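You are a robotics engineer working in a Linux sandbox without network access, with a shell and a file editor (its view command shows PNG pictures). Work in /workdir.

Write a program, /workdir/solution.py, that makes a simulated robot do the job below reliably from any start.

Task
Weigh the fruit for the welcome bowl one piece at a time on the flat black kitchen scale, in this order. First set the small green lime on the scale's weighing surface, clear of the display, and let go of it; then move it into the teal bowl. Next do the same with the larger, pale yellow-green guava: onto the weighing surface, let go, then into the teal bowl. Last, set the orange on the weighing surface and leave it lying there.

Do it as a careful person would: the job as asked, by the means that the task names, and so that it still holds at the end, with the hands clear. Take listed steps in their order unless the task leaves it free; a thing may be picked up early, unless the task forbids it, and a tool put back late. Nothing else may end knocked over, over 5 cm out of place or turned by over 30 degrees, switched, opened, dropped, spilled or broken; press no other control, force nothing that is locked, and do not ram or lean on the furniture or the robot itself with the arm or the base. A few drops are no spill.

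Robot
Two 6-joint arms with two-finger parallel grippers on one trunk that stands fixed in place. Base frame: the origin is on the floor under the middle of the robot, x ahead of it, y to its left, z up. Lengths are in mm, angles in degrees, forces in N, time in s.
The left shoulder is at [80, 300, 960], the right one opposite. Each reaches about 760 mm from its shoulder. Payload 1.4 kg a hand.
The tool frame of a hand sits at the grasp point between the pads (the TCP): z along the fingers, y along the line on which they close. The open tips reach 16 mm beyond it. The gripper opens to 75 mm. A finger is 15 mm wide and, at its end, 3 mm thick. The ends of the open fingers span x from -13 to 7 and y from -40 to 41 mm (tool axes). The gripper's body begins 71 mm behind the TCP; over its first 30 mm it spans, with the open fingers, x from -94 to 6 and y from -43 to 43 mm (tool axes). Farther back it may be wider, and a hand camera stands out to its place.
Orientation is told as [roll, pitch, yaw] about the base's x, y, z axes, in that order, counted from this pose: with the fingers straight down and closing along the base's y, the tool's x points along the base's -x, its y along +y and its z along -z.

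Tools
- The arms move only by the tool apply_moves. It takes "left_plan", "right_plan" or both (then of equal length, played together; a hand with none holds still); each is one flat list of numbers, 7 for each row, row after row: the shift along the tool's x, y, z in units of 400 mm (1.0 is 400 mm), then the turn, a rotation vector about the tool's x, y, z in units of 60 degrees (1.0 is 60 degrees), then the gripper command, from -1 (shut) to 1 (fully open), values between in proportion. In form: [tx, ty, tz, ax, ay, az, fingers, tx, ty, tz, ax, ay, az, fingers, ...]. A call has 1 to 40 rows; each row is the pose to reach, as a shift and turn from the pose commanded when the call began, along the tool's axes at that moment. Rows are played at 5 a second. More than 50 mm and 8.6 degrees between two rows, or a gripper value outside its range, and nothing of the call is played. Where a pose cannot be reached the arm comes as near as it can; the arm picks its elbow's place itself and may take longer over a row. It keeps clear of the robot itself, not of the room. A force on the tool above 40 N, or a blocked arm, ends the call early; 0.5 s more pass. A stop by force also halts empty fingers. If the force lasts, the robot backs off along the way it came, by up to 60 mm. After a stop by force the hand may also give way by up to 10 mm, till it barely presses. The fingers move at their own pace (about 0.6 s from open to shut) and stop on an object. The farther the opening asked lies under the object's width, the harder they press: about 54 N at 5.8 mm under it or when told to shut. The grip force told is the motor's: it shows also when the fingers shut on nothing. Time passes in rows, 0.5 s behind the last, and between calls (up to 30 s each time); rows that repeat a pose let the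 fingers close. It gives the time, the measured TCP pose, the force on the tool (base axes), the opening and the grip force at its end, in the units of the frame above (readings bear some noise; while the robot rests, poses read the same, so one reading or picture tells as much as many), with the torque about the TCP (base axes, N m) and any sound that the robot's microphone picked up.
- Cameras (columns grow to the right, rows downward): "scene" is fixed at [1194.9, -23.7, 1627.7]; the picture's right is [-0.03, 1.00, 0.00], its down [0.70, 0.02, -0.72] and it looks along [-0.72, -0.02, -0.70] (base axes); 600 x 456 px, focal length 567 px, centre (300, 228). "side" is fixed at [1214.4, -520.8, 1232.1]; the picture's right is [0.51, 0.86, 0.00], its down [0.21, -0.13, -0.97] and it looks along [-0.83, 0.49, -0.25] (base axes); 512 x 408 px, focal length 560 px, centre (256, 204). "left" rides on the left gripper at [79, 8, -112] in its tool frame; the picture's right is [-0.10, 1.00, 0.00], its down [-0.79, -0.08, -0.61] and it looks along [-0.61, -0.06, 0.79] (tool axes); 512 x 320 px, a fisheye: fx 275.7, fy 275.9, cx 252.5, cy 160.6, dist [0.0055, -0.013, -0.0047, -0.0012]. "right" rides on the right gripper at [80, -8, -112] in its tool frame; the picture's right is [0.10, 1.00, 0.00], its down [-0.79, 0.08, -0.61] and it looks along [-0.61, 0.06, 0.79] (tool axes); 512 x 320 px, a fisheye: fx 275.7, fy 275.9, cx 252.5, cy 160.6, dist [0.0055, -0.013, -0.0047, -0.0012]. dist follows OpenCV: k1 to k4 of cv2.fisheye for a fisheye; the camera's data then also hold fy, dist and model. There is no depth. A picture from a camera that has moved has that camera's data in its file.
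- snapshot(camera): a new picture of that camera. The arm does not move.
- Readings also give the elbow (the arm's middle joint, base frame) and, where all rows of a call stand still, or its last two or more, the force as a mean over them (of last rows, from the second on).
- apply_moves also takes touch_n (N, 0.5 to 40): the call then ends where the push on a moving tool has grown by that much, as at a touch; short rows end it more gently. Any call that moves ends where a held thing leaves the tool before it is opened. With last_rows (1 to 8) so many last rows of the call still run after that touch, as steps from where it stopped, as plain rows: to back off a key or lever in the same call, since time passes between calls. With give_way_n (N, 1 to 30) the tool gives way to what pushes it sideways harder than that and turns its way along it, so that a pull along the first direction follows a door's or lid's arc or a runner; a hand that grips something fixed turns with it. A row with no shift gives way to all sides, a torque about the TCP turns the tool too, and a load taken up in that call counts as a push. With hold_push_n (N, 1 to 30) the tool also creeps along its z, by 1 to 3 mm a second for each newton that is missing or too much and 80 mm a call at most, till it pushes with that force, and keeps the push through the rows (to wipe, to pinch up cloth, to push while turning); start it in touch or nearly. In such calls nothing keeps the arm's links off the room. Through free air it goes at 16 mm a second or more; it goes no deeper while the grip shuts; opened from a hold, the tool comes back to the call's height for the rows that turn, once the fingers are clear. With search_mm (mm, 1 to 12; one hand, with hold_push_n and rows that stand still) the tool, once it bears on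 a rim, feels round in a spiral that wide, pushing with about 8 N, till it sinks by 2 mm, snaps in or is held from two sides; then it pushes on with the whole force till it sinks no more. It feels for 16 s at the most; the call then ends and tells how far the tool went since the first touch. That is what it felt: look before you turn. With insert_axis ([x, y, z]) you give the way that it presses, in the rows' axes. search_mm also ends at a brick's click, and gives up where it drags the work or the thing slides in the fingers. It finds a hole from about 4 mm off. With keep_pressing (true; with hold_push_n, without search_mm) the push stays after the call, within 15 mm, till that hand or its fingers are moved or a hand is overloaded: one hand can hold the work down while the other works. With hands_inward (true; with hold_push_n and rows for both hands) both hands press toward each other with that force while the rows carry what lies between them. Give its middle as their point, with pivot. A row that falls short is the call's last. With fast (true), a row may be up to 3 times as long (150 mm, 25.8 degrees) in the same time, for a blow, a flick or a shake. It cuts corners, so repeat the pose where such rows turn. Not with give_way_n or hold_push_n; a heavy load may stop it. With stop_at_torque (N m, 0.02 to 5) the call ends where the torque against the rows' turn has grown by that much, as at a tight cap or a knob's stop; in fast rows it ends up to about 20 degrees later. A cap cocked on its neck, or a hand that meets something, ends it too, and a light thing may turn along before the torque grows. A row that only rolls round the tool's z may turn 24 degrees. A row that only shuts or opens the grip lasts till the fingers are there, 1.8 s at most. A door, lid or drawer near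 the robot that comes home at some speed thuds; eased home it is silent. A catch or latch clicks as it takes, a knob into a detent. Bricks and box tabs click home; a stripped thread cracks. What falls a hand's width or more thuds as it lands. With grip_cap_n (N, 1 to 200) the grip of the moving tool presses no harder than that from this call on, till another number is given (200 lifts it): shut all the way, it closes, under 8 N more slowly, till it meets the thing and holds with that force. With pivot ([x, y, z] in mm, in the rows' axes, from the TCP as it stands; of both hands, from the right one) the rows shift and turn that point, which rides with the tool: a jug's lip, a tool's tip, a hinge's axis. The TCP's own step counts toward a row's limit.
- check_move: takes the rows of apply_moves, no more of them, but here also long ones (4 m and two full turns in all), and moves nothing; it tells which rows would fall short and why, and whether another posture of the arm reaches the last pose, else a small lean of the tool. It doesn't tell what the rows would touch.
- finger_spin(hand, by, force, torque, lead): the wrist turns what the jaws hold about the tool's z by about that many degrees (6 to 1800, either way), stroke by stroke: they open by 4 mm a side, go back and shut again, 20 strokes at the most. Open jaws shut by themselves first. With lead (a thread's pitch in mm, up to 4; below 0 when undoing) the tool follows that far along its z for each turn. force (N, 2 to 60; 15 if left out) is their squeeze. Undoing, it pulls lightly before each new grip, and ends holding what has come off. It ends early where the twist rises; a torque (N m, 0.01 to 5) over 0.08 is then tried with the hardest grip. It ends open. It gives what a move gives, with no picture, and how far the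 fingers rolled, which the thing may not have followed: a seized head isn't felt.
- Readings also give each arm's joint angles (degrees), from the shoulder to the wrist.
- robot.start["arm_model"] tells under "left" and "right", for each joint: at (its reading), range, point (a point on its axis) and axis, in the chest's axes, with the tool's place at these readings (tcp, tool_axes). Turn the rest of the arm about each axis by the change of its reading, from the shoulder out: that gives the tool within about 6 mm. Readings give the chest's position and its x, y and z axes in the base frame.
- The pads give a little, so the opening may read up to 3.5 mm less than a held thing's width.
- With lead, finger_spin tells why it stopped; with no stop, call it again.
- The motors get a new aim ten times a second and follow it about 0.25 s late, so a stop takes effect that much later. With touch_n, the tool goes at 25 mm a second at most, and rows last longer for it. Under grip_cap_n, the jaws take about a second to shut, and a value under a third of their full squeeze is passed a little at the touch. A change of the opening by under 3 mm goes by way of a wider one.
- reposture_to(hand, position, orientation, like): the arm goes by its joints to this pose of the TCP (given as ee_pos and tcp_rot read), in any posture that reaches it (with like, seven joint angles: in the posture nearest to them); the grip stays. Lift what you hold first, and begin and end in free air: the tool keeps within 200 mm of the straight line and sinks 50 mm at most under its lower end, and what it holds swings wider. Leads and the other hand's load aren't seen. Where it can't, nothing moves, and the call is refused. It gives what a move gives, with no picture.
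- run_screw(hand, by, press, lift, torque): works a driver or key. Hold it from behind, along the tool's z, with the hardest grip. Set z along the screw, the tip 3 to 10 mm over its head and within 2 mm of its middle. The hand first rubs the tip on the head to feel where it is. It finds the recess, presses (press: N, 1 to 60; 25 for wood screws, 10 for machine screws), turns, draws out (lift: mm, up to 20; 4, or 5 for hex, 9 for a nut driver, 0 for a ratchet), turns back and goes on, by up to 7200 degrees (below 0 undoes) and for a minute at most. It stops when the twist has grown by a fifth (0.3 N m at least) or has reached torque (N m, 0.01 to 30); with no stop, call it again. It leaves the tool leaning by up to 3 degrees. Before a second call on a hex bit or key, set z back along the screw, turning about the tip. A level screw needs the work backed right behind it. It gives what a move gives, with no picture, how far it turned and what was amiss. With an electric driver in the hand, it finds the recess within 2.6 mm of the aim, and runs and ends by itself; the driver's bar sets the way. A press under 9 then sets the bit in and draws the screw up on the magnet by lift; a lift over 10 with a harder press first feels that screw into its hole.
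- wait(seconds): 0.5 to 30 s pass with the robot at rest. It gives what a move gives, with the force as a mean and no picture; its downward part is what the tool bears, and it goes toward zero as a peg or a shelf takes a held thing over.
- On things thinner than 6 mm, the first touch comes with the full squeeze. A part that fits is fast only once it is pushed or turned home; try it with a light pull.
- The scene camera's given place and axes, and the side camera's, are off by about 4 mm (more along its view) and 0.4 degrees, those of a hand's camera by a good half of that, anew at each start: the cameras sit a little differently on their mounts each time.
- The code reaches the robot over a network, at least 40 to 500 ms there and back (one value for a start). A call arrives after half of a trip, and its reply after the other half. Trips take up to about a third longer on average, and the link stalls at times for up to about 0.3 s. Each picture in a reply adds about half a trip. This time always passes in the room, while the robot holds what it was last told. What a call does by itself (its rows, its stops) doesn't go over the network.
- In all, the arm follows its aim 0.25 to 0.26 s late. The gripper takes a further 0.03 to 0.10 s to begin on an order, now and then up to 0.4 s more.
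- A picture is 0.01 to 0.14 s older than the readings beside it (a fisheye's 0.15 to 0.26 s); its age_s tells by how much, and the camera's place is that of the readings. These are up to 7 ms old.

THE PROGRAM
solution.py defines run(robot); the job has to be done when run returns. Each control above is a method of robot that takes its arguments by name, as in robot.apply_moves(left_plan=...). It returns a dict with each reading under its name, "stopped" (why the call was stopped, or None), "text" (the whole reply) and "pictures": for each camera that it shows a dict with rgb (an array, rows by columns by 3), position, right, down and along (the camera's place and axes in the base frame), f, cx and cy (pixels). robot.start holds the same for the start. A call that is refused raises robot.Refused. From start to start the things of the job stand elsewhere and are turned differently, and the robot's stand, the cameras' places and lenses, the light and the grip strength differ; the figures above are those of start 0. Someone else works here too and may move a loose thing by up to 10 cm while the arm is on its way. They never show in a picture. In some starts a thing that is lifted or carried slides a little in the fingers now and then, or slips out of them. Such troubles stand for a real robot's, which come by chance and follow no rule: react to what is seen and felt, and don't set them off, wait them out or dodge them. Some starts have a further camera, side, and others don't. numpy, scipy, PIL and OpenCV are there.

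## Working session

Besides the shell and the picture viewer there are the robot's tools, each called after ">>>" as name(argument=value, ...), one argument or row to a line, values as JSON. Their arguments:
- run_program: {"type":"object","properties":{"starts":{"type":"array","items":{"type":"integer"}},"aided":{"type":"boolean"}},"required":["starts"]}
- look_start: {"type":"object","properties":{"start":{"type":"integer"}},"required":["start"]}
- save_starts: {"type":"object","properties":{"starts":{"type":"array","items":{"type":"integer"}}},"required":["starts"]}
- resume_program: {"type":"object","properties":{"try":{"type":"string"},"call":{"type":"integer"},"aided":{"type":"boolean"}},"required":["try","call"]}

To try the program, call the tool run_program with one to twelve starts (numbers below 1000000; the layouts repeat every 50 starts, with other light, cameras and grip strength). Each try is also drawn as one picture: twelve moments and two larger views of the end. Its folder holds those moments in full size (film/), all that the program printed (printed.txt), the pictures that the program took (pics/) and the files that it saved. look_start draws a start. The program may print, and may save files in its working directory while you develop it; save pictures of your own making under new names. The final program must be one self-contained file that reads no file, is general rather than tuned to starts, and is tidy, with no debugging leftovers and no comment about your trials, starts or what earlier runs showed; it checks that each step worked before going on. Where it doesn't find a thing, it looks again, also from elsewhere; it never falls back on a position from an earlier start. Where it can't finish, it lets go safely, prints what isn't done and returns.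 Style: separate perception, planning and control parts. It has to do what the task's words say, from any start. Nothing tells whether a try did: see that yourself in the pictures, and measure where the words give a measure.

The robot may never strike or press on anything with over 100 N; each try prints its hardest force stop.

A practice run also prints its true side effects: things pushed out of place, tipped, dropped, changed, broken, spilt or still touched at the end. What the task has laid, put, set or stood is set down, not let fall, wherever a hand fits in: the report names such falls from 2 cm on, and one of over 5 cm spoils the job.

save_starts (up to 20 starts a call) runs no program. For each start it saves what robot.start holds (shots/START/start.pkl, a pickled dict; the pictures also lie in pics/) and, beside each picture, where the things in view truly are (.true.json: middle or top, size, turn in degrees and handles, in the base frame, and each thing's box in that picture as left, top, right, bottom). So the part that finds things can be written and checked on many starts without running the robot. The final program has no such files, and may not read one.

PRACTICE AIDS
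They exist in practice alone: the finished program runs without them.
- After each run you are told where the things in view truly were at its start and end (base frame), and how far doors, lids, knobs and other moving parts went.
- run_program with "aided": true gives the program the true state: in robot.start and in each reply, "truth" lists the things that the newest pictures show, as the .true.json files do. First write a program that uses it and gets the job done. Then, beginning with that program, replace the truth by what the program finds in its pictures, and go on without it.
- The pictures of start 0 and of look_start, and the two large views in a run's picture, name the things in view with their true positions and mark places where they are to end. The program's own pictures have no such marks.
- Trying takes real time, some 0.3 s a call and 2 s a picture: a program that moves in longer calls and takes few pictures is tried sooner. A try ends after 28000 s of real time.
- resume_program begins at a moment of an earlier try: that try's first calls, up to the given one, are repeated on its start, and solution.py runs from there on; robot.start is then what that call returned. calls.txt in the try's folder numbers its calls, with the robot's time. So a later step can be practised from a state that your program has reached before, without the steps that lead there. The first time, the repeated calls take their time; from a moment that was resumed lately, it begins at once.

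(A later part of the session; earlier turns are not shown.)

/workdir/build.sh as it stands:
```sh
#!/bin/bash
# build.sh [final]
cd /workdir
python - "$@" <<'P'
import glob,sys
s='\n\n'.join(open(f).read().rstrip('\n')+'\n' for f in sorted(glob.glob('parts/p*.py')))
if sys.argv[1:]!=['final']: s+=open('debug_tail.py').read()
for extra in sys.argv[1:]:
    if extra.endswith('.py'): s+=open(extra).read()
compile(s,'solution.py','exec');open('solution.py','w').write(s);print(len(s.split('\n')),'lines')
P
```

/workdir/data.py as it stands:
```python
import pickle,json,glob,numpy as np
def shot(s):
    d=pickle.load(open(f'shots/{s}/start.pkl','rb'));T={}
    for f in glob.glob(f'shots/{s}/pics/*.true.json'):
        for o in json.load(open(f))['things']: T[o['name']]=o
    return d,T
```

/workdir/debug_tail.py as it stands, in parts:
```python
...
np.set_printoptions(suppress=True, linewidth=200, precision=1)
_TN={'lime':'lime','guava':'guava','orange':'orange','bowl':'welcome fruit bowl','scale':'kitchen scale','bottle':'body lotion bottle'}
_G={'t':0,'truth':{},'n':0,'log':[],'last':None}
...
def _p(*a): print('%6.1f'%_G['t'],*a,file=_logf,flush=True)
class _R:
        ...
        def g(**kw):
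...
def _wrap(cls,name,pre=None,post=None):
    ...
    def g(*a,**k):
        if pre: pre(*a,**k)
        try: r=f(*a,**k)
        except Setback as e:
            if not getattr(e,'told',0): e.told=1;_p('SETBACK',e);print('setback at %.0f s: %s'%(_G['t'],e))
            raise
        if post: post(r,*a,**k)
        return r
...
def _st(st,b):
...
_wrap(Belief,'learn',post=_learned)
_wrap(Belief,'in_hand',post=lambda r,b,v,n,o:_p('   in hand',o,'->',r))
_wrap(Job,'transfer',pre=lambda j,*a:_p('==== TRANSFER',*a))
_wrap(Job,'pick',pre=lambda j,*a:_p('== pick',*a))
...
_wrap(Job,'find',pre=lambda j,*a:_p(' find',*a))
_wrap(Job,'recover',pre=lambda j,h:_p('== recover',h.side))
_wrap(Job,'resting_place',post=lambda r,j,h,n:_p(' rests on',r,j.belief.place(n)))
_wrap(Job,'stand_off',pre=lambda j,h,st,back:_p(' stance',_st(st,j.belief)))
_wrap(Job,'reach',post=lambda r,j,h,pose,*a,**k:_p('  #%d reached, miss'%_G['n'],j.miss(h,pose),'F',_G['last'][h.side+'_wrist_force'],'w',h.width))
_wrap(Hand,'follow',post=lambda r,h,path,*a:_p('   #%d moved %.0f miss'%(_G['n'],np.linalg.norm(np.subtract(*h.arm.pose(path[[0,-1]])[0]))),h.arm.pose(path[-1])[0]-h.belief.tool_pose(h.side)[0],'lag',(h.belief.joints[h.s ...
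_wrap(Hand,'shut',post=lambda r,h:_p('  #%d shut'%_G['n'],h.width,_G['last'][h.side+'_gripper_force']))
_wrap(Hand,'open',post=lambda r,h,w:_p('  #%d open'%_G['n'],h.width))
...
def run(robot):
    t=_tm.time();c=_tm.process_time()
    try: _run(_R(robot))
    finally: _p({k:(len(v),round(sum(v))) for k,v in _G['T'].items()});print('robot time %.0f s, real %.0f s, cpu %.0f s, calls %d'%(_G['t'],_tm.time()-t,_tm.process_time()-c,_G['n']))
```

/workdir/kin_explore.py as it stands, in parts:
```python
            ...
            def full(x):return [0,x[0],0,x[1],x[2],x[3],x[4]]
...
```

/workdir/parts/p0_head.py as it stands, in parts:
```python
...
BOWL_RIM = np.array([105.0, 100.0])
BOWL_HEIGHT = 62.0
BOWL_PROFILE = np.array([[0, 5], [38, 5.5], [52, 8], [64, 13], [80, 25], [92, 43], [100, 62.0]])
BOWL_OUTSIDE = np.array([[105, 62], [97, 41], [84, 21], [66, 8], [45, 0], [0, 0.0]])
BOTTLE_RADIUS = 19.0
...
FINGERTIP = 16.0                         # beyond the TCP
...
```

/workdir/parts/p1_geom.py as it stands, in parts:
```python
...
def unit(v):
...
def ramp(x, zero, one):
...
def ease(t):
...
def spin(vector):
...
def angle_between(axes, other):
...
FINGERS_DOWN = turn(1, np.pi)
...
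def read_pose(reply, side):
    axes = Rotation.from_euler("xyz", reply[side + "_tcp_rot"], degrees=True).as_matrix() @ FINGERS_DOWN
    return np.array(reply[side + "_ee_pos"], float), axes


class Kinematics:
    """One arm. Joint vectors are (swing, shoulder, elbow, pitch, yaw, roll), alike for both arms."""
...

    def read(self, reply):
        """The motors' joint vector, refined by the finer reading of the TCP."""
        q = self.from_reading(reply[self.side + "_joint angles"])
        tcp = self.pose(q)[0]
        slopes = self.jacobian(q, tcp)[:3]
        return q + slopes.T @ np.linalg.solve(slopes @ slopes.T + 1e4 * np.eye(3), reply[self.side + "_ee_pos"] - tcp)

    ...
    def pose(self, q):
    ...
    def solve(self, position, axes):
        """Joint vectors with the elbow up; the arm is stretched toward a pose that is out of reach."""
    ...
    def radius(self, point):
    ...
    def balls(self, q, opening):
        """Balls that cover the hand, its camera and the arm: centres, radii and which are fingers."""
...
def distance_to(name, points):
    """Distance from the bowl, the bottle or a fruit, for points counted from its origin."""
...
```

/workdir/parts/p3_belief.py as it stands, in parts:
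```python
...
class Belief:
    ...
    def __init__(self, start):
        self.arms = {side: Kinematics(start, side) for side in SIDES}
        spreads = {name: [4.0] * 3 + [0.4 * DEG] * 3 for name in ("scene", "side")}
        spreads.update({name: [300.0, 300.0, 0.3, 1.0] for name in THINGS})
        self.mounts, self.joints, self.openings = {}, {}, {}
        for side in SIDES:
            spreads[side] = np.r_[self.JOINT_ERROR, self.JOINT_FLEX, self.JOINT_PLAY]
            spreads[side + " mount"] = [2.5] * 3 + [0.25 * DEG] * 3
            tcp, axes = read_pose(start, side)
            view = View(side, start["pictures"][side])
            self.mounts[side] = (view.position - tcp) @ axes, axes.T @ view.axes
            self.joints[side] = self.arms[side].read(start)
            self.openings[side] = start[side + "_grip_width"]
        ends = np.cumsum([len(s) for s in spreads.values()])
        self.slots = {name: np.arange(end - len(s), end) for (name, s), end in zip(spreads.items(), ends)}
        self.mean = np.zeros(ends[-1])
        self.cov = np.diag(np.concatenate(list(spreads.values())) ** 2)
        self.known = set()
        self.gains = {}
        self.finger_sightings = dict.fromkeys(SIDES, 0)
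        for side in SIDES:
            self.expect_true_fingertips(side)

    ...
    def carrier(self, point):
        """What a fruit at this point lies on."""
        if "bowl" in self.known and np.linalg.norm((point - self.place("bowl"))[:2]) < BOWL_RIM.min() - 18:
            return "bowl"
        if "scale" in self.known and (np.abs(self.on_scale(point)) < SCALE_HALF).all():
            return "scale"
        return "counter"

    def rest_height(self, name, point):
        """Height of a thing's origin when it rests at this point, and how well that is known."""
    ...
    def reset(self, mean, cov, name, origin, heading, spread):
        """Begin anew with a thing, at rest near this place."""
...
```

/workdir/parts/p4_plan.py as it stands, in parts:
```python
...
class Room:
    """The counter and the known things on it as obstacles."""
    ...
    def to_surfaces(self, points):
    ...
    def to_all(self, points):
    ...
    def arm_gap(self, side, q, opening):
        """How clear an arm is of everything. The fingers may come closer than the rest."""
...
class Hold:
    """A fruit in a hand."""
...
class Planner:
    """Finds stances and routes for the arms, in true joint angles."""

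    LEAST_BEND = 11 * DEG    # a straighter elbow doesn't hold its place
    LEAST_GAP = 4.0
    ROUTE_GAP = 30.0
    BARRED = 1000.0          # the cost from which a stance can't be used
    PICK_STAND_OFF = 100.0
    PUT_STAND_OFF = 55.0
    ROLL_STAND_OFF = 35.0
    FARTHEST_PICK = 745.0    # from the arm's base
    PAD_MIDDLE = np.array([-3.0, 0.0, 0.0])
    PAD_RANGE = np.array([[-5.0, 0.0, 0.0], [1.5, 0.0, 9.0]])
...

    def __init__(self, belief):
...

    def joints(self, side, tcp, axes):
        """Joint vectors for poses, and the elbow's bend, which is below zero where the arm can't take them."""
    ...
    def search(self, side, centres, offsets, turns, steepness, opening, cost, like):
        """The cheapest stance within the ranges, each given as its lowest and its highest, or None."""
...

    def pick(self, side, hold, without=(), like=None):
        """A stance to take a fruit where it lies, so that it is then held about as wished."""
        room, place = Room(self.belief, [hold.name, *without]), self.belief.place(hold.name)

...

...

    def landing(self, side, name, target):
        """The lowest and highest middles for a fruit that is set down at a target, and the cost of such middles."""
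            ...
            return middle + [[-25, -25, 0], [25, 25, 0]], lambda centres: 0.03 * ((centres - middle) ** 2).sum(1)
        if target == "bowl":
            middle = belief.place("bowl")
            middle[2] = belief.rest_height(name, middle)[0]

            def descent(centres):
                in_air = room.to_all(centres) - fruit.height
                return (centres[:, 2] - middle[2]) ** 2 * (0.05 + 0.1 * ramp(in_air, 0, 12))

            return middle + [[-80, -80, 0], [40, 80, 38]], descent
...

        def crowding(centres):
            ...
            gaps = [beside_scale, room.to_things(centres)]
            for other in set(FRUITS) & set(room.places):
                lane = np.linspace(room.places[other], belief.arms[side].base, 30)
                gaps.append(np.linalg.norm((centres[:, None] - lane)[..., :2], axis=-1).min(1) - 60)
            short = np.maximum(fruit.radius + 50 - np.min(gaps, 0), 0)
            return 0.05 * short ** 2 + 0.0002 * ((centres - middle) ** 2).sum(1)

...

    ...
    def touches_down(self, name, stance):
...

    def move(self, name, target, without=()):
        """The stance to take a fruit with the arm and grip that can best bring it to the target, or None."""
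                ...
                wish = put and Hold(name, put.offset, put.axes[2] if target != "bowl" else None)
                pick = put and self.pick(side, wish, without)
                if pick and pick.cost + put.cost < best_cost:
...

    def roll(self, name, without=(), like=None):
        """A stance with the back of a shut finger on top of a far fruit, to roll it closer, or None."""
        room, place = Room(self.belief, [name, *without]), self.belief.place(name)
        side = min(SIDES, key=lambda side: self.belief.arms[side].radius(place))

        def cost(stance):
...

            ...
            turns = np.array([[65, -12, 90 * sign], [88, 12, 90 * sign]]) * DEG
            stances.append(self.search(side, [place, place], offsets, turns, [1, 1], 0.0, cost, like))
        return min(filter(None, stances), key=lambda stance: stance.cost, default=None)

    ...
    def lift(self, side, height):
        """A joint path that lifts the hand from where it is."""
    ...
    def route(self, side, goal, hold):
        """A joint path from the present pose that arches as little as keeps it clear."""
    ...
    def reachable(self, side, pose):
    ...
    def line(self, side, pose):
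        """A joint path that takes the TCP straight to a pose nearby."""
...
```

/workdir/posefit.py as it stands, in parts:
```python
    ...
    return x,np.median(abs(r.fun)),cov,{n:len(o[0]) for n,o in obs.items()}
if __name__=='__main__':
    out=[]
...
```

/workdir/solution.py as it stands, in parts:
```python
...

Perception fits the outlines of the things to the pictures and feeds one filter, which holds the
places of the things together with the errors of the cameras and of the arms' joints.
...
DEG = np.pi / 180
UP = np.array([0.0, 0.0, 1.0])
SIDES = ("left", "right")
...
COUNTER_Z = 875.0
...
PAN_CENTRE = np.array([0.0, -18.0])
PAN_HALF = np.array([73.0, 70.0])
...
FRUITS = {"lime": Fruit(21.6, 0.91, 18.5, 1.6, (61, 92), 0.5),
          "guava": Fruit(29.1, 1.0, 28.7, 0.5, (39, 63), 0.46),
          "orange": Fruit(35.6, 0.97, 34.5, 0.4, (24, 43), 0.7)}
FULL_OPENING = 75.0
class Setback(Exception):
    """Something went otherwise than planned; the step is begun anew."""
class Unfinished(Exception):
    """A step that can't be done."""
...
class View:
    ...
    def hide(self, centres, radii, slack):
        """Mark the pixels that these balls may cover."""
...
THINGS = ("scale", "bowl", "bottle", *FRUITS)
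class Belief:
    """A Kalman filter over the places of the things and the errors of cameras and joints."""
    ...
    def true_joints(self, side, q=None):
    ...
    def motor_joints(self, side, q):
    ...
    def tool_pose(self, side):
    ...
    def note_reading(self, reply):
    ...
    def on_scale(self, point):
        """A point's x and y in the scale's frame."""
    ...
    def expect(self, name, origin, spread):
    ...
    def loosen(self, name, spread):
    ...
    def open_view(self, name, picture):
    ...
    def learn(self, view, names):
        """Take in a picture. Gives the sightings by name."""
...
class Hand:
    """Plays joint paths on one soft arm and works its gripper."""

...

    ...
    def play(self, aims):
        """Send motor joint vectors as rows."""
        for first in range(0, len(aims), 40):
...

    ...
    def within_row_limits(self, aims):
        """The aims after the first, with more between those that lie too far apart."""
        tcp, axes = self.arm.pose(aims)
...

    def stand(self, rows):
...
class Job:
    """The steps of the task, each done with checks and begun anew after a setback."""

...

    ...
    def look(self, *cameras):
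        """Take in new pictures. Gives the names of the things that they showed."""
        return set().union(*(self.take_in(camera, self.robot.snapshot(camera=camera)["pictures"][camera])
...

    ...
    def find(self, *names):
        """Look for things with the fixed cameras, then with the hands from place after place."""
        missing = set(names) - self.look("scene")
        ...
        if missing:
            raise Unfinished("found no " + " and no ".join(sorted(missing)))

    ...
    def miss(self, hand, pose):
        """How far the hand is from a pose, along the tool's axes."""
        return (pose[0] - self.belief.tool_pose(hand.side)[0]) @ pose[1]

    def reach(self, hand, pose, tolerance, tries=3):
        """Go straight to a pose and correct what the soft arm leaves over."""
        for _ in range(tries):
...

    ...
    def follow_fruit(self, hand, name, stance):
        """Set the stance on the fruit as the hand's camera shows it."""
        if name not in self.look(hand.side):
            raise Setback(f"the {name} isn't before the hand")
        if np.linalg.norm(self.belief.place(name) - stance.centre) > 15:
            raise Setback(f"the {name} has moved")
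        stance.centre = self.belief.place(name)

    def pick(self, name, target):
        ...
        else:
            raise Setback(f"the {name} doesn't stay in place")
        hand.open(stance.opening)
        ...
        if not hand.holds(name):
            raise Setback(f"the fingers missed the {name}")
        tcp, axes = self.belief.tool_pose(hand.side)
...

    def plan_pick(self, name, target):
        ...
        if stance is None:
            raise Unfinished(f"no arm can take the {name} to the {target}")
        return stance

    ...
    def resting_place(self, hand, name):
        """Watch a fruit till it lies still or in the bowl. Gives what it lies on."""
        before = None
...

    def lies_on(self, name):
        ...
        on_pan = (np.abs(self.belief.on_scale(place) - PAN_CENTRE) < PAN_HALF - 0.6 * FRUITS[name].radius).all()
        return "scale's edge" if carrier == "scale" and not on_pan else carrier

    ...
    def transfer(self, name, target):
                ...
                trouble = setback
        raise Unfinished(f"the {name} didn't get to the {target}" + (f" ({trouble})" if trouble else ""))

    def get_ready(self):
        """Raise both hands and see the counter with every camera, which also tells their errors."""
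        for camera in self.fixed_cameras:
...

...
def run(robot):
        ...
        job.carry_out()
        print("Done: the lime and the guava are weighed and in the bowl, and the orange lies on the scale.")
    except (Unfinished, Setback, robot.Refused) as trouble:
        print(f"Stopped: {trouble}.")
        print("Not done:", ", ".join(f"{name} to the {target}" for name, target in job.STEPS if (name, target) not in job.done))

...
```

```bash
cd /workdir && python - <<'P'
s=open('parts/p4_plan.py').read()
s=s.replace('''            for other in set(FRUITS) & set(room.places):
                lane = np.linspace(room.places[other], belief.arms[side].base, 30)
                gaps.append(np.linalg.norm((centres[:, None] - lane)[..., :2], axis=-1).min(1) - 60)
''','''            gaps += [self.to_lane(other, centres) - 60 for other in self.loose_fruit(name)]
''')
s=s.replace('''    def landing(self, side''','''    def nearer_arm(self, name):
        return min(self.belief.arms.values(), key=lambda arm: arm.radius(self.belief.place(name)))

    def loose_fruit(self, besides):
        names = self.belief.known & set(FRUITS) - {besides}
        return [name for name in names if self.belief.carrier(self.belief.place(name)) == "counter"]

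    def to_lane(self, name, points):
        """Distance, seen from above, from the line along which an arm reaches for a fruit."""
        lane = np.linspace(self.belief.place(name), self.nearer_arm(name).base, 100)[:50]
        return np.linalg.norm((points[..., None, :] - lane)[..., :2], axis=-1).min(-1)

    def blocker(self, name):
        """Another fruit that lies in the way to this one, or None."""
        return next((other for other in self.loose_fruit(name) if self.to_lane(name, self.belief.place(other)) < 105), None)

    def landing(self, side''')
s=s.replace('''        room, place = Room(self.belief, [name, *without]), self.belief.place(name)
        side = min(SIDES, key=lambda side: self.belief.arms[side].radius(place))
''','''        room, place, arm = Room(self.belief, [name]), self.belief.place(name), self.nearer_arm(name)
        if arm.radius(place) < self.EASY_REACH:
            return None
''').replace("def roll(self, name, without=(), like=None):","def roll(self, name, like=None):").replace("stances.append(self.search(side, [place","stances.append(self.search(arm.side, [place")
s=s.replace('''    FARTHEST_PICK = 745.0    # from the arm's base
''','''    EASY_REACH = 695.0       # from the arm's base
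    FARTHEST_PICK = 745.0
''').replace('''    BARRED = 1000.0 ''','''    STRAINED = 45.0          # the cost from which a better stance is worth some work
    BARRED = 1000.0 ''')
s=s.replace("def pick(self, side, hold, without=(), like=None):","def pick(self, side, hold, like=None):").replace("Room(self.belief, [hold.name, *without]), self.belief.place(hold.name)","Room(self.belief, [hold.name]), self.belief.place(hold.name)")
s=s.replace("def move(self, name, target, without=()):","def move(self, name, target):").replace("self.pick(side, wish, without)","self.pick(side, wish)")
open('parts/p4_plan.py','w').write(s)
s=open('parts/p1_geom.py').read()
s=s.replace('''    def read(self, reply):''','''    def to_reading(self, q):
        return np.insert(q / self.signs / DEG + self.zero, 2, 0.0)

    def read(self, reply):''')
open('parts/p1_geom.py','w').write(s)
P
cat > parts/p5_control.py <<'P'
# ======================================================================================
# Control: one arm
# ======================================================================================

class Hand:
    """Plays joint paths on one soft arm and works its gripper."""

    FRICTION = np.array([0.15, 0.8, 0.6, 0.5, 0.25, 0.2]) * DEG    # by how much a moving joint trails its aim
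    HOME = np.array([0, 5, 96, 79, 0, 0]) * DEG

    def __init__(self, robot, belief, side):
        self.robot, self.belief, self.side = robot, belief, side
        self.arm = belief.arms[side]
        self.aim = belief.joints[side].copy()
        self.aim_is_exact = False
        self.friction, self.sag = self.FRICTION.copy(), np.zeros(6)
        self.sag_doubt = 1.0 * DEG
        self.fingers = 1.0
        self.squeeze = min(fruit.squeeze for fruit in FRUITS.values())
        self.hold = None

    @property
    def width(self):
        return self.belief.openings[self.side]

    @property
    def is_home(self):
        return self.aim_is_exact and np.abs(self.belief.joints[self.side] - self.HOME).max() < 3 * DEG

    def play(self, aims):
        """Send motor joint vectors as rows."""
        for first in range(0, len(aims), 40):
            (origin, frame), (tcp, axes) = self.arm.pose(self.aim), self.arm.pose(aims[first:first + 40])
            turns = Rotation.from_matrix(frame.T @ axes).as_rotvec(degrees=True)
            rows = np.c_[(tcp - origin) @ frame / 400, turns / 60, np.full(len(tcp), self.fingers)]
            reply = self.robot.apply_moves(**{self.side + "_plan": rows.ravel().tolist()}, grip_cap_n=self.squeeze)
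            self.belief.note_reading(reply)
            if reply["stopped"]:
                self.aim, self.aim_is_exact = self.belief.joints[self.side].copy(), False
                raise Setback(reply["stopped"])
            self.aim = aims[first:first + 40][-1]

    def follow(self, path, step=16.0, pressing=False):
        """Move along true joint vectors, by step mm a row at most, leading each joint by what it will trail."""
        tcp, axes = self.arm.pose(path)
        lengths = np.maximum(np.linalg.norm(np.diff(tcp, axis=0), axis=1), 260 * angle_between(axes[1:], axes[:-1]))
        run = np.r_[0, np.cumsum(lengths + 1e-6)]
        count = int(1.5 * run[-1] / step) + 2
        stops = ease(np.arange(1, count + 1) / count) * run[-1]
        goals = self.belief.motor_joints(self.side, np.stack([np.interp(stops, run, q) for q in path.T], -1))
        at, aims = self.belief.joints[self.side], [self.aim]
        first_lag, settled, against = at - self.aim, np.zeros(6), np.zeros(6)
        for goal in goals:
            share = 1 - np.exp(-np.abs(goal - at) / (0.6 * self.friction))
            settled, against = settled + share * (1 - settled), against + share * (np.sign(at - goal) - against)
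            at, lag = goal, (1 - settled) * first_lag + settled * self.sag + against * self.friction
            aim = np.clip(goal - lag, self.arm.low + DEG, self.arm.high - DEG)
            aim[2] = max(aim[2], self.arm.straight + 6 * DEG)
            aims.append(aim)
        self.play(self.within_row_limits(np.array(aims + aims[-1:])))
        self.sag_doubt = np.hypot(self.sag_doubt, min(run[-1] / 200, 1.0) * 0.6 * DEG)
        if not pressing:
            self.learn_lag(self.belief.joints[self.side] - self.aim - lag, settled, against)

    def learn_lag(self, error, settled, against):
        """Share out what the joints trailed otherwise than foreseen between their sag and their friction."""
        error = np.clip(error, -2 * DEG, 2 * DEG)
        by_sag, by_friction = self.sag_doubt ** 2 * settled, (0.25 * self.FRICTION) ** 2 * against
        spread = by_sag * settled + by_friction * against + (0.2 * self.FRICTION) ** 2
        self.sag = np.clip(self.sag + by_sag / spread * error, -3 * DEG, 3 * DEG)
        self.friction = np.clip(self.friction + by_friction / spread * error, 0.3 * self.FRICTION, 2.5 * self.FRICTION)
        self.sag_doubt = 0.12 * DEG

    def within_row_limits(self, aims):
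        """The aims after the first, with more between those that lie too far apart."""
        tcp, axes = self.arm.pose(aims)
        shifts, turns = np.linalg.norm(np.diff(tcp, axis=0), axis=1), angle_between(axes[1:], axes[:-1])
        sizes = np.maximum(shifts / 45, turns / (8 * DEG))
        return np.vstack([np.linspace(a, b, int(size) + 2)[1:] for a, b, size in zip(aims, aims[1:], sizes)])

    def set_opening(self, width):
        """The fingers go to this opening with the next move."""
        self.fingers = float(np.clip(2 * width / FULL_OPENING - 1, -1, 1))

    def open(self, width):
        self.set_opening(width)
        self.play(np.tile(self.aim, (3, 1)))
        self.hold, self.sag_doubt = None, DEG

    def shut_on(self, name):
        """Close gently till the fingers stand. Tells whether the fruit is between them."""
        self.fingers, self.squeeze = -1.0, FRUITS[name].squeeze
        self.play(np.tile(self.aim, (6, 1)))
        for _ in range(6):
            width = self.width
            self.belief.note_reading(self.robot.wait(seconds=0.5))
            if width - self.width < 0.4:
                break
        self.sag_doubt = DEG
        return self.holds(name)

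    def holds(self, name):
        return -11 < self.width - 2 * FRUITS[name].radius < 8 and self.width < FULL_OPENING - 1.2

    def reset_aim(self, q):
        """Go to a motor joint vector by the joints, which also makes the commanded pose known."""
        tcp, axes = self.arm.pose(q)
        angles = Rotation.from_matrix(axes @ FINGERS_DOWN.T).as_euler("xyz", degrees=True)
        self.belief.note_reading(self.robot.reposture_to(
            hand=self.side, position=tcp.tolist(), orientation=angles.tolist(), like=self.arm.to_reading(q).tolist()))
        self.aim, self.aim_is_exact = q.copy(), True


# ======================================================================================
# Control: the job
# ======================================================================================

class Job:
    """The steps of the task, each done with checks and begun anew after a setback."""

    STEPS = (("lime", "scale"), ("lime", "bowl"), ("guava", "scale"), ("guava", "bowl"), ("orange", "scale"))
    ATTEMPTS = 8
    VIEWPOINTS = ((25, 380, 15), (35, 480, 33), (0, 380, 15), (50, 400, 20), (-20, 420, 22), (12, 540, 42),
                  (25, 270, 5))
    LAST_LOOK = 44.0         # how far before a fruit the hand is lined up by eye
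    SET_DOWN_PRESS = 5.0     # mm by which the hand aims below the touch
    ROLL_PRESS = 10.0

    def __init__(self, robot):
        self.robot = robot
        self.belief = Belief(robot.start)
        self.planner = Planner(self.belief)
        self.hands = {side: Hand(robot, self.belief, side) for side in SIDES}
        self.fixed_cameras = [name for name in ("scene", "side") if name in robot.start["pictures"]]
        self.done = set()

    # ---- seeing

    def take_in(self, camera, picture):
        view = self.belief.open_view(camera, picture)
        names = list(THINGS)
        for hand in self.hands.values():
            if hand.hold:
                names.remove(hand.hold.name)
                view.hide([self.held_place(hand)], [FRUITS[hand.hold.name].radius], slack=5)
        return set(self.belief.learn(view, names))

    def held_place(self, hand):
        tcp, axes = self.belief.tool_pose(hand.side)
        return tcp + axes @ hand.hold.offset

    def look(self, *cameras):
        """Take in new pictures. Gives the names of the things that they showed."""
        return set().union(*(self.take_in(camera, self.robot.snapshot(camera=camera)["pictures"][camera])
                             for camera in cameras))

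    def survey(self, hand, viewpoint):
        self.travel(hand, self.planner.viewpoint(hand.side, *viewpoint))
        return self.look(hand.side)

    def find(self, *names):
        """Look for things with the fixed cameras, then with the hands from place after place."""
        missing = set(names) - self.look("scene")
        if missing:
            missing -= self.look(*self.fixed_cameras[1:])
        for viewpoint in self.VIEWPOINTS:
            for hand in sorted(self.hands.values(), key=lambda hand: hand.is_home):
                if missing:
                    missing -= self.survey(hand, viewpoint)
            if missing and viewpoint == self.VIEWPOINTS[1]:
                self.belief.known -= missing
                missing -= self.look(*self.fixed_cameras)
        if missing:
            raise Unfinished("found no " + " and no ".join(sorted(missing)))

    def lies_on(self, name):
        place = self.belief.place(name)
        carrier = self.belief.carrier(place)
        on_pan = (np.abs(self.belief.on_scale(place) - PAN_CENTRE) < PAN_HALF - 0.6 * FRUITS[name].radius).all()
        return "scale's edge" if carrier == "scale" and not on_pan else carrier

    def resting_place(self, hand, name):
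        """Watch a fruit till it lies still or in the bowl. Gives what it lies on."""
        before = None
        for _ in range(12):
            self.belief.note_reading(self.robot.wait(seconds=1.0))
            self.belief.loosen(name, 8.0)
            if self.lies_on(name) == "bowl" or name not in self.look(hand.side):
                self.find(name)
            place = self.belief.place(name)
            if self.lies_on(name) == "bowl" or before is not None and np.linalg.norm(place - before) < 2.5:
                break
            before = place
        return self.lies_on(name)

    # ---- moving

    def travel(self, hand, goal):
        for other in self.hands.values():
            if other is not hand:
                self.park(other)
        hand.follow(self.planner.route(hand.side, goal, hand.hold), 26.0 if hand.hold else 38.0)

    def park(self, hand):
        if not hand.is_home:
            hand.follow(self.planner.route(hand.side, self.belief.true_joints(hand.side, hand.HOME), hand.hold), 38.0)

    def miss(self, hand, pose):
        """How far the hand is from a pose, along the tool's axes."""
        return (pose[0] - self.belief.tool_pose(hand.side)[0]) @ pose[1]

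    def go(self, hand, pose, pressing=False):
        hand.follow(self.planner.line(hand.side, pose), pressing=pressing)

    def reach(self, hand, pose, tolerance, tries):
        """Go straight to a pose and correct what the soft arm leaves over."""
        for _ in range(tries):
            if (np.abs(self.miss(hand, pose)) < tolerance).all():
                return
            self.go(hand, pose)

    def approach(self, hand, stance, back, name, cameras, replan):
        """Stand off from a stance and plan it anew by what is seen from there, till both agree."""
        for _ in range(4):
            self.travel(hand, self.planner.reachable(hand.side, stance.pose(back)))
            if name not in self.look(*cameras):
                self.find(name)
            stance = replan(stance)
            if stance is None:
                raise Setback(f"the hand can't get to the {name} as planned")
            tcp, axes = self.belief.tool_pose(hand.side)
            if np.linalg.norm(stance.pose(back)[0] - tcp) < 25 and angle_between(axes, stance.axes) < 12 * DEG:
                return stance
        raise Setback(f"the {name} doesn't stay in place")

    # ---- taking a fruit

    def follow_fruit(self, hand, name, stance):
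        """Set the stance on the fruit as the hand's camera shows it."""
        if name not in self.look(hand.side):
            raise Setback(f"the {name} isn't before the hand")
        if np.linalg.norm(self.belief.place(name) - stance.centre) > 15:
            raise Setback(f"the {name} has moved")
        stance.centre = self.belief.place(name)

    def roll_closer(self, name, stance):
        """Lay the back of a finger on a fruit and draw it toward the robot as far as it stays on top."""
        hand, back = self.hands[stance.side], self.planner.ROLL_STAND_OFF
        hand.set_opening(0.0)
        stance = self.approach(hand, stance, back, name, [hand.side], lambda like: self.planner.roll(name, like))
        self.reach(hand, stance.pose(14), [2.5, 5, 3], tries=3)
        self.follow_fruit(hand, name, stance)
        self.reach(hand, stance.pose(14), [2.5, 5, 3], tries=2)
        self.go(hand, stance.pose(-self.ROLL_PRESS), pressing=True)
        overlap = FINGERTIP - stance.offset[2] - self.miss(hand, stance.pose(0))[2]
        drawn = -unit(stance.axes[:, 2] * [1, 1, 0]) * max(overlap - 5, 3)
        stance.centre = stance.centre + 2 * drawn
        self.go(hand, stance.pose(-self.ROLL_PRESS), pressing=True)
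        self.go(hand, stance.pose(back))
        self.belief.expect(name, stance.centre - drawn, 8.0)
        self.resting_place(hand, name)

    def plan_pick(self, name, target):
        """A stance to take a fruit. A far one is first rolled closer, and fruit in the way is set aside."""
        for _ in range(self.ATTEMPTS):
            stance = self.planner.move(name, target)
            if stance and stance.cost < self.planner.STRAINED:
                return stance
            rolling, blocker = self.planner.roll(name), self.planner.blocker(name)
            if rolling:
                self.roll_closer(name, rolling)
            elif blocker:
                self.transfer(blocker, "counter")
            elif stance:
                return stance
            else:
                break
        raise Unfinished(f"no arm can take the {name} to the {target}")

    def pick(self, name, target):
        stance = self.plan_pick(name, target)
        hand, wish = self.hands[stance.side], Hold(name, stance.offset, stance.axes[2])
        hand.set_opening(stance.opening)
        stance = self.approach(hand, stance, self.planner.PICK_STAND_OFF, name, [hand.side],
                               lambda like: self.planner.pick(hand.side, wish, like))
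        slack = np.clip((stance.opening - 2 * FRUITS[name].radius) / 4, 0.8, 2.5)
        for _ in range(4):
            self.reach(hand, stance.pose(self.LAST_LOOK), [4, slack, 8], tries=3)
            self.follow_fruit(hand, name, stance)
            if (np.abs(self.miss(hand, stance.pose(self.LAST_LOOK))) < [6, 1.4 * slack, 12]).all():
                break
        self.reach(hand, stance.pose(0), [3.5, 6, 4.5], tries=2)
        if (np.abs(self.miss(hand, stance.pose(0))) > [8, 9, 10]).any():
            raise Setback(f"the fingers didn't get round the {name}")
        if not hand.shut_on(name):
            raise Setback(f"the fingers missed the {name}")
        tcp, axes = self.belief.tool_pose(hand.side)
        hand.hold = Hold(name, (stance.centre - tcp) @ axes * [1, 0, 1], axes[2])
        hand.follow(self.planner.lift(hand.side, 32))
        return hand

    # ---- setting it down

    def check_hold(self, hand):
        if not hand.holds(hand.hold.name):
            raise Setback(f"the {hand.hold.name} has slipped out")

    def put(self, hand, target):
        """Set the held fruit down at the target; where this hand can't get there, on the counter."""
        name, back = hand.hold.name, self.planner.PUT_STAND_OFF
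        self.check_hold(hand)
        stance = self.planner.put(hand.side, hand.hold, target)
        if stance is None and target != "counter":
            return self.put(hand, "counter")
        if stance is None:
            raise Unfinished(f"there is no room to set the {name} down")
        stance = self.approach(hand, stance, back, "scale" if target == "counter" else target, ["scene", hand.side],
                               lambda like: self.planner.put(hand.side, hand.hold, target, like))
        self.reach(hand, stance.pose(16), 4, tries=2)
        self.check_hold(hand)
        if self.planner.touches_down(name, stance):
            height, stance.centre = stance.centre[2], stance.centre - self.SET_DOWN_PRESS * UP
            self.go(hand, stance.pose(0), pressing=True)
            if self.held_place(hand)[2] > height + 2:
                self.go(hand, stance.pose(0), pressing=True)
        else:
            self.reach(hand, stance.pose(0), 3.5, tries=2)
        self.belief.expect(name, self.held_place(hand), 4.0)
        hand.open(stance.opening + 4)
        self.go(hand, stance.pose(back + 15))

    # ---- the steps

    def recover(self):
        """Free the hands after a setback. A fruit that one has lost is sought anew."""
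        for hand in self.hands.values():
            if hand.hold and not hand.holds(hand.hold.name):
                self.belief.known.discard(hand.hold.name)
                hand.hold = None
            if not hand.is_home:
                if not hand.hold and 5 < hand.width < FULL_OPENING - 2:
                    hand.open(hand.width + 12)
                if self.belief.tool_pose(hand.side)[0][2] < COUNTER_Z + 150:
                    hand.follow(self.planner.lift(hand.side, 50))
                if not hand.aim_is_exact:
                    hand.reset_aim(hand.aim)

    def transfer(self, name, target):
        """Bring a fruit to the target and see it lie there, free of the hand."""
        trouble = None
        for _ in range(self.ATTEMPTS):
            try:
                if trouble:
                    self.recover()
                    trouble = None
                hand = next((hand for hand in self.hands.values() if hand.hold), None)
                if hand is None:
                    self.find(name, "scale", "bowl")
                    if self.lies_on(name) == target == "bowl":
                        return
                    hand = self.pick(name, target)
                self.put(hand, target)
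                if self.resting_place(hand, name) == target:
                    return
            except (Setback, self.robot.Refused) as setback:
                trouble = setback
        raise Unfinished(f"the {name} didn't get to the {target}" + (f" ({trouble})" if trouble else ""))

    def get_ready(self):
        """Raise both hands and see the counter with every camera, which also tells their errors."""
        for camera in self.fixed_cameras:
            self.take_in(camera, self.robot.start["pictures"][camera])
        for hand in self.hands.values():
            hand.reset_aim(hand.HOME)
        for hand in (self.hands["right"], self.hands["left"]):
            for viewpoint in self.VIEWPOINTS[:2]:
                self.survey(hand, viewpoint)

    def misplaced(self):
        """With the hands out of the way, the last steps whose fruit no longer lies where it was put."""
        for hand in self.hands.values():
            self.park(hand)
        self.belief.note_reading(self.robot.wait(seconds=2.0))
        if not {"orange", "scale", "bowl"} <= self.look(*self.fixed_cameras):
            self.find("orange", "scale", "bowl")
        return [(name, target) for name, target in dict(self.STEPS).items() if self.lies_on(name) != target]

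    def carry_out(self):
        self.get_ready()
        steps = self.STEPS
        for _ in range(3):
            for step in steps:
                self.transfer(*step)
                self.done.add(step)
            steps = self.misplaced()
            self.done -= set(steps)
            if not steps:
                return
        raise Unfinished("the fruit doesn't stay where it is put")

    def withdraw(self):
        """Set down what a hand still holds and take both hands away."""
        for _ in range(3):
            try:
                self.recover()
                for hand in self.hands.values():
                    if hand.hold:
                        self.put(hand, "counter")
                    self.park(hand)
                return
            except (Unfinished, Setback, self.robot.Refused) as trouble:
                print(f"While withdrawing: {trouble}.")


def run(robot):
    job = Job(robot)
    try:
        job.carry_out()
        for hand in job.hands.values():
            job.park(hand)
        print("Done: the lime and the guava are weighed and in the bowl, and the orange lies on the scale.")
    except (Unfinished, Setback, robot.Refused) as trouble:
        print(f"Stopped: {trouble}.")
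        job.withdraw()
        undone = [f"{name} to the {target}" for name, target in job.STEPS if (name, target) not in job.done]
        print("Not done:", ", ".join(undone) or "the last check")
P
python - <<'P'
s=open('/workdir/debug_tail.py').read()
s=s.replace("""_wrap(Belief,'in_hand',post=lambda r,b,v,n,o:_p('   in hand',o,'->',r))
""","")
s=s.replace("""_wrap(Job,'recover',pre=lambda j,h:_p('== recover',h.side))
""","""_wrap(Job,'recover',pre=lambda j:_p('== recover'))
_wrap(Job,'roll_closer',pre=lambda j,n,st:(_p('== roll',n),print('roll at %.0f s'%_G['t'])))
_wrap(Job,'misplaced',post=lambda r,j:_p('== misplaced',r))
def _keep(j,cam,pic):
    import copy
    _G.setdefault('looks',[]).append((_G['n'],cam,{k:v for k,v in pic.items() if k!='rgb'},copy.deepcopy({k:v for k,v in j.belief.__dict__.items() if k!='arms'}),{s:h.hold and dict(h.hold.__dict__) for s,h in j.hands.items()},_G['truth']))
_wrap(Job,'take_in',pre=_keep)
_wrap(Hand,'play',post=lambda r,h,aims:_G.setdefault('moves',[]).append((_G['n'],h.side,aims.copy(),h.belief.joints[h.side].copy(),h.hold and h.hold.name,_G['last'][h.side+'_wrist_force'],h.width,_G['last'][h.side+'_gripper_force'])))
""")
s=s.replace("""_wrap(Job,'stand_off',pre=lambda j,h,st,back:_p(' stance',_st(st,j.belief)))""","""_wrap(Job,'approach',pre=lambda j,h,st,*a:_p(' stance',_st(st,j.belief)),post=lambda st,j,*a:_p(' STANCE',_st(st,j.belief)))""")
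s=s.replace("""_wrap(Hand,'follow',post=lambda r,h,path,*a:""","""_wrap(Hand,'follow',post=lambda r,h,path,*a,**k:""").replace("""'lag',(h.belief.joints[h.side]-h.aim)/DEG))""","""'lag',(h.belief.joints[h.side]-h.aim)/DEG,'w%.1f'%h.width,'PRESS' if k.get('pressing') else ''))""")
s=s.replace("_wrap(Hand,'shut',post=lambda r,h:","_wrap(Hand,'shut_on',post=lambda r,h,n:")
s=s.replace("    finally: _p(","    finally: _pk.dump({k:_G.get(k) for k in ('looks','moves')}|{'start':{k:(v if k!='pictures' else {c:{a:b for a,b in p.items() if a!='rgb'} for c,p in v.items()}) for k,v in robot.start.items()}},open('trace.pkl','wb'));_p(")
s=s.replace("if not getattr(e,'told',0): e.told=1;_p('SETBACK',e);print('setback at %.0f s: %s'%(_G['t'],e))","if not getattr(e,'told',0): e.told=1;_p('SETBACK',e);print('setback at %.0f s: %s'%(_G['t'],str(e)[:90]))")
s=s.replace("_wrap(Job,'transfer',pre=lambda j,*a:_p('==== TRANSFER',*a))","_wrap(Job,'transfer',pre=lambda j,*a:(_p('==== TRANSFER',*a),a[1]=='counter' and print('aside at %.0f s'%_G['t'])))")
open('/workdir/debug_tail.py','w').write(s)
P
./build.sh && python -m pyflakes solution.py 2>/dev/null | head; awk 'length>120' parts/*.py
```

```text
1657 lines
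        return next((other for other in self.loose_fruit(name) if self.to_lane(name, self.belief.place(other)) < 105), None)
```

```bash
cd /workdir && sed -i 's/        return next((other for other in self.loose_fruit(name) if self.to_lane(name, self.belief.place(other)) < 105), None)/        near = [other for other in self.loose_fruit(name) if self.to_lane(name, self.belief.place(other)) < 105]\n        return near[0] if near else None/' parts/p4_plan.py && cat > mock.py <<'P'
# toy world: exact kinematics, perfect perception; checks control flow and clearances
import glob,sys,time
for f in sorted(glob.glob('/workdir/parts/p[0-5]*.py')): exec(compile(open(f).read(),f,'exec'),globals())
from data import shot
TN={'lime':'lime','guava':'guava','orange':'orange','bowl':'welcome fruit bowl','scale':'kitchen scale','bottle':'body lotion bottle'}
class Mock:
    class Refused(Exception): pass
    def __init__(s,n,seed=None):
        s.start,T=shot(n);s.arms={k:Kinematics(s.start,k) for k in SIDES}
        s.q={k:s.arms[k].read(s.start) for k in SIDES};s.w=dict.fromkeys(SIDES,75.);s.held={}
        s.P={n:np.array(T[TN[n]]['centre'],float) for n in THINGS if TN[n] in T};s.yaw=T['kitchen scale']['yaw']*DEG
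        s.n=0;s.ev=[];s.rng=np.random.default_rng(seed) if seed is not None else None;s.gap=(99,'')
    def reply(s,stopped=None):
        s.n+=1;r={'stopped':stopped}
        for k in SIDES:
            r[k+'_joint angles']=s.arms[k].to_reading(s.q[k]);r[k+'_ee_pos']=s.arms[k].pose(s.q[k])[0];r[k+'_grip_width']=s.w[k]
        return r
    def drop(s,k,why):
        n,off=s.held.pop(k);b=s.job.belief;c=b.carrier(s.P[n]);z=s.P[n][2]
        if c=='bowl':
            s.P[n]=s.P['bowl']+([25,0,0] if n=='lime' else [-18,8,0])
        s.P[n][2]=b.rest_height(n,s.P[n])[0];s.ev.append('%s %s %s %s fall%.0f'%(k[0],why,n,c,z-s.P[n][2]))
    def apply_moves(s,grip_cap_n=None,**kw):
        (key,rows),=kw.items();k=key[:-5];rows=np.array(rows).reshape(-1,7);a=s.arms[k];o,F=a.pose(s.q[k]);assert len(rows)<=40
        last=(o,F)
        for r in rows:
            p,R=o+F@r[:3]*400,F@spin(r[3:6]*60*DEG)
            assert np.linalg.norm(p-last[0])<=50 and angle_between(R,last[1])<=8.6*DEG
            s.q[k]=a.solve(p,R);want=(r[6]+1)*37.5
            if k in s.held:
                n,off=s.held[k];s.P[n]=p+R@off
                if want>s.w[k]+1: s.drop(k,'put');s.w[k]=want
                elif s.rng is not None and s.rng.random()<.004: s.drop(k,'SLIP');s.w[k]=0;return s.reply('left the tool')
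            else:
                for n in FRUITS:
                    off=(s.P[n]-p)@R;rad=FRUITS[n].radius
                    if want<2*rad-4<s.w[k] and np.abs(off).max()<14: s.held[k]=(n,off*[1,0,1]);want=2*rad-3
                    elif s.w[k]<5 and abs(off[1])<rad+5 and abs(off[0])<12 and -30<off[2]<16 and last[0][2]-s.P[n][2]<rad+8: s.P[n][:2]+=(p-last[0])[:2]/2
                s.w[k]=want
            b=s.job.belief
            if len(b.known)>4:
                near=[n for n in FRUITS if np.linalg.norm(s.P[n]-p)<60]
                s.gap=min(s.gap,(float(Room(b,near).arm_gap(k,s.q[k],s.w[k])),'#%d'%s.n))
            last=(p,R)
        return s.reply()
    def reposture_to(s,hand,position,orientation,like=None):
        s.q[hand]=s.arms[hand].solve(*read_pose({hand+'_tcp_rot':orientation,hand+'_ee_pos':position},hand));return s.reply()
    def wait(s,seconds): return s.reply()
    def snapshot(s,camera): s.n+=1;return {'pictures':{camera:None}}
def take_in(j,cam,pic):
    m=j.robot;names=[n for n in m.P if n not in [h.hold.name for h in j.hands.values() if h.hold]]
    for n in names: j.belief.reset(j.belief.mean,j.belief.cov,n,m.P[n],m.yaw if n=='scale' else 0,1.);j.belief.known.add(n)
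    return set(names)
Job.take_in=take_in
_i=Job.__init__
def init(j,r):
    _i(j,r);r.job=j
    for h in j.hands.values(): h.FRICTION=h.friction=Hand.FRICTION*.01
Job.__init__=init
_r=Job.roll_closer
def roll(j,n,st): a=j.robot.P[n].copy();_r(j,n,st);j.robot.ev.append('roll %.0f'%np.linalg.norm(a-j.robot.P[n]))
Job.roll_closer=roll
if __name__=='__main__':
    for a in sys.argv[1:]:
        m=Mock(*map(int,a.split(':')));t=time.time();run(m);print(a,'%.0fs'%(time.time()-t),m.n,'gap%.0f %s'%m.gap,'; '.join(m.ev),flush=True)
P
(python mock.py 0 7 27 2:1 > /tmp/a.txt 2>&1 & python mock.py 22 10 9:2 24 > /tmp/b.txt 2>&1; wait; cat /tmp/a.txt /tmp/b.txt)
```

```text
Done: the lime and the guava are weighed and in the bowl, and the orange lies on the scale.
0 21s 112 gap-8 #46 l put lime scale fall-5; l put lime bowl fall30; r put guava scale fall-5; r put guava bowl fall12; r put orange scale fall-6
Stopped: the lime didn't get to the bowl.
Not done: lime to the bowl, guava to the scale, guava to the bowl, orange to the scale
7 32s 198 gap-6 #148 l put lime scale fall-5; r put lime counter fall11; r put lime counter fall22; r put lime counter fall21; r put lime counter fall4; r put lime counter fall9; r put lime counter fall21; r put lime counter fall10; r put lime counter fall21
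Done: the lime and the guava are weighed and in the bowl, and the orange lies on the scale.
27 21s 134 gap-35 #67 l put lime scale fall-5; r put lime bowl fall5; roll 23; roll 25; r put guava scale fall-5; r put guava bowl fall3; r put orange scale fall-5
Done: the lime and the guava are weighed and in the bowl, and the orange lies on the scale.
2:1 13s 114 gap-2 #46 l put lime scale fall-6; l put lime bowl fall7; r put guava scale fall-5; l put guava bowl fall10; r put orange scale fall-6
Done: the lime and the guava are weighed and in the bowl, and the orange lies on the scale.
22 22s 134 gap-19 #73 l put lime scale fall-5; r put lime bowl fall13; roll 22; roll 23; r put guava scale fall-5; r put guava bowl fall14; r put orange scale fall-6
Done: the lime and the guava are weighed and in the bowl, and the orange lies on the scale.
10 16s 125 gap-12 #62 l put lime scale fall-5; l put lime bowl fall5; roll 23; r put guava scale fall-5; l put guava bowl fall4; r put orange scale fall-5
Done: the lime and the guava are weighed and in the bowl, and the orange lies on the scale.
9:2 18s 131 gap-20 #73 l put lime scale fall-6; l put lime bowl fall17; roll 20; roll 23; r put guava scale fall-5; l SLIP guava bowl fall79; r put orange scale fall-5
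Done: the lime and the guava are weighed and in the bowl, and the orange lies on the scale.
24 17s 123 gap-13 #62 l put lime scale fall-5; r put lime bowl fall5; roll 24; r put guava scale fall-5; r put guava bowl fall6; r put orange scale fall-6
```

```bash
cd /workdir && python - <<'P'
s=open('parts/p4_plan.py').read()
s=s.replace('''                in_air = room.to_all(centres) - fruit.height
                return (centres[:, 2] - middle[2]) ** 2 * (0.05 + 0.1 * ramp(in_air, 0, 12))
''','''                in_air, away = room.to_all(centres) - fruit.height, centres - middle
                at_rim = np.maximum(np.hypot(away[:, 0], away[:, 1]) - BOWL_INSIDE + 3, 0)
                return away[:, 2] ** 2 * (0.05 + 0.1 * ramp(in_air, 0, 12)) + 20 * at_rim ** 2
''')
open('parts/p4_plan.py','w').write(s)
s=open('parts/p0_head.py').read()
s=s.replace("BOWL_HEIGHT = 62.0\n","BOWL_HEIGHT = 62.0\nBOWL_INSIDE = 82.0                       # a fruit whose middle is within this radius is in the bowl\n")
open('parts/p0_head.py','w').write(s)
s=open('parts/p3_belief.py').read()
s=s.replace("< BOWL_RIM.min() - 18:","< BOWL_INSIDE:")
open('parts/p3_belief.py','w').write(s)
s=open('parts/p5_control.py').read()
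s=s.replace('''        self.belief.expect(name, self.held_place(hand), 4.0)
        hand.open(stance.opening + 4)
''','''        if target == "bowl":
            self.belief.expect(name, self.belief.place("bowl"), 25.0)
        else:
            self.belief.expect(name, self.held_place(hand), 4.0)
        hand.open(stance.opening + 4)
''')
open('parts/p5_control.py','w').write(s)
s=open('mock.py').read()
s=s.replace("s.gap=min(s.gap,(float(Room(b,near).arm_gap(k,s.q[k],s.w[k])),'#%d'%s.n))","c,rr,_=a.balls(s.q[k],s.w[k]);rm=Room(b,near);g=np.array([rm.to_surfaces(c)-rr]+[distance_to(n,c-s.P[n])-rr for n in rm.places if n!='scale']+[np.maximum(590-c[:,0],415-abs(c[:,1]))+10-rr]);i,j=np.unravel_index(g.argmin(),g.shape)\n                if g.min()<2: s.low[s.n]=min(s.low.get(s.n,(9,)),(round(g.min()),(['surf']+[n for n in rm.places if n!='scale']+['flank'])[i],((c[j]-p)@R).round().astype(int).tolist()))").replace("s.gap=(99,'')","s.low={}").replace("'gap%.0f %s'%m.gap,'; '.join(m.ev)","'; '.join(m.ev),'\\n   ',m.low")
open('mock.py','w').write(s)
P
(python mock.py 0 7 27 > /tmp/a.txt 2>&1 & python mock.py 22 10 9 > /tmp/b.txt 2>&1; wait; cat /tmp/a.txt /tmp/b.txt)
```

```text
Done: the lime and the guava are weighed and in the bowl, and the orange lies on the scale.
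0 21s 114 l put lime scale fall-5; l put lime bowl fall14; r put guava scale fall-5; l put guava bowl fall11; r put orange scale fall-6 
    {43: (-11, 'bowl', [2, 30, -60]), 44: (-11, 'bowl', [2, 30, -60]), 45: (-9, 'bowl', [3, 35, -44]), 46: (-9, 'bowl', [3, 35, -44]), 80: (-3, 'bowl', [4, -34, -28]), 83: (-11, 'bowl', [2, -38, -60]), 84: (-14, 'bowl', [-8, -30, -86]), 85: (-13, 'bowl', [-8, -30, -86]), 86: (-14, 'bowl', [-8, -30, -86]), 90: (-3, 'bottle', [-7, 35, 13])}
Done: the lime and the guava are weighed and in the bowl, and the orange lies on the scale.
7 24s 157 l put lime scale fall-5; r put lime bowl fall30; roll 12; roll 21; roll 23; roll 24; r put guava scale fall-5; l put guava bowl fall22; l put orange scale fall-5 
    {44: (-4, 'bowl', [4, -24, -14]), 45: (-6, 'bowl', [-18, 26, -28]), 46: (-6, 'bowl', [-22, -35, -44]), 47: (-6, 'bowl', [-18, 32, -28]), 95: (-10, 'guava', [-7, -39, 13]), 127: (-6, 'bowl', [4, -34, -28]), 128: (-6, 'bowl', [4, -34, -28]), 129: (-4, 'bowl', [4, -37, -14]), 130: (-6, 'bowl', [4, -39, -28])}
Done: the lime and the guava are weighed and in the bowl, and the orange lies on the scale.
27 21s 134 l put lime scale fall-5; r put lime bowl fall4; roll 23; roll 25; r put guava scale fall-5; r put guava bowl fall3; r put orange scale fall-5 
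    {24: (2, 'surf', [4, 22, 13]), 25: (2, 'surf', [4, 31, 13]), 44: (-3, 'bowl', [4, 22, 13]), 45: (-5, 'bowl', [-8, 30, -86]), 46: (-5, 'bowl', [-8, 30, -86]), 47: (-5, 'bowl', [-8, 30, -86]), 53: (-3, 'bowl', [52, -7, -124]), 55: (-8, 'bowl', [52, -7, -124]), 56: (-30, 'orange', [-80, -30, -86]), 57: (-29, 'orange', [-80, -30, -86]), 66: (-7, 'bowl', [66, -8, -124]), 67: (-32, 'orange', [-80, -30, -86]), 68: (-30, 'orange', [-80, -30, -86]), 73: (-10, 'guava', [-7, -39, 13]), 77: (-1, 'bowl', [-52, 48, -60]), 104: (-1, 'bowl', [4, 29, 13]), 105: (-7, 'bowl', [2, -38, -60]), 106: (-9, 'bowl', [2, -43, -60]), 107: (-9, 'bowl', [2, -43, -60]), 111: (-3, 'bowl', [4, 39, 13]), 113: (2, 'flank', [-78, -47, -60]), 115: (-1, 'flank', [-78, -48, -60])}
Done: the lime and the guava are weighed and in the bowl, and the orange lies on the scale.
22 18s 134 l put lime scale fall-5; r put lime bowl fall15; roll 22; roll 23; r put guava scale fall-5; r put guava bowl fall14; r put orange scale fall-6 
    {41: (-2, 'bowl', [4, -26, -28]), 44: (-11, 'bowl', [2, -30, -60]), 45: (-13, 'bowl', [-8, -30, -86]), 46: (-13, 'bowl', [-8, -30, -86]), 47: (-11, 'bowl', [2, -36, -60]), 51: (-1, 'bowl', [-80, 30, -86]), 73: (-8, 'guava', [-7, 39, 13]), 104: (-6, 'bowl', [3, 37, -44]), 105: (-6, 'bowl', [3, 37, -44]), 106: (-5, 'bowl', [4, 39, -28]), 107: (-6, 'bowl', [4, 39, -28])}
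Done: the lime and the guava are weighed and in the bowl, and the orange lies on the scale.
10 18s 125 l put lime scale fall-5; l put lime bowl fall6; roll 23; r put guava scale fall-5; l put guava bowl fall8; r put orange scale fall-5 
    {43: (-3, 'bowl', [4, -22, 13]), 44: (-9, 'bowl', [-8, -30, -86]), 45: (-9, 'bowl', [-8, -30, -86]), 46: (-8, 'bowl', [-8, -30, -86]), 62: (-4, 'guava', [-7, -39, 13]), 94: (-5, 'bowl', [3, 37, -44]), 95: (-10, 'bowl', [2, 38, -60]), 96: (-11, 'bowl', [2, 43, -60]), 97: (-11, 'bowl', [2, 43, -60])}
Done: the lime and the guava are weighed and in the bowl, and the orange lies on the scale.
9 19s 136 l put lime scale fall-6; l put lime bowl fall18; roll 20; roll 23; r put guava scale fall-5; l put guava bowl fall20; r put orange scale fall-5 
    {40: (-4, 'bowl', [4, 24, -14]), 43: (-9, 'bowl', [3, -29, -44]), 44: (-11, 'bowl', [2, -30, -60]), 45: (-11, 'bowl', [2, -36, -60]), 46: (-10, 'bowl', [2, -36, -60]), 50: (-3, 'bowl', [-7, -27, 13]), 73: (-8, 'guava', [-7, 39, 13]), 105: (-8, 'bowl', [3, 37, -44]), 106: (-7, 'bowl', [3, 37, -44]), 107: (-6, 'bowl', [4, 39, -28]), 108: (-6, 'bowl', [3, 42, -44])}
```

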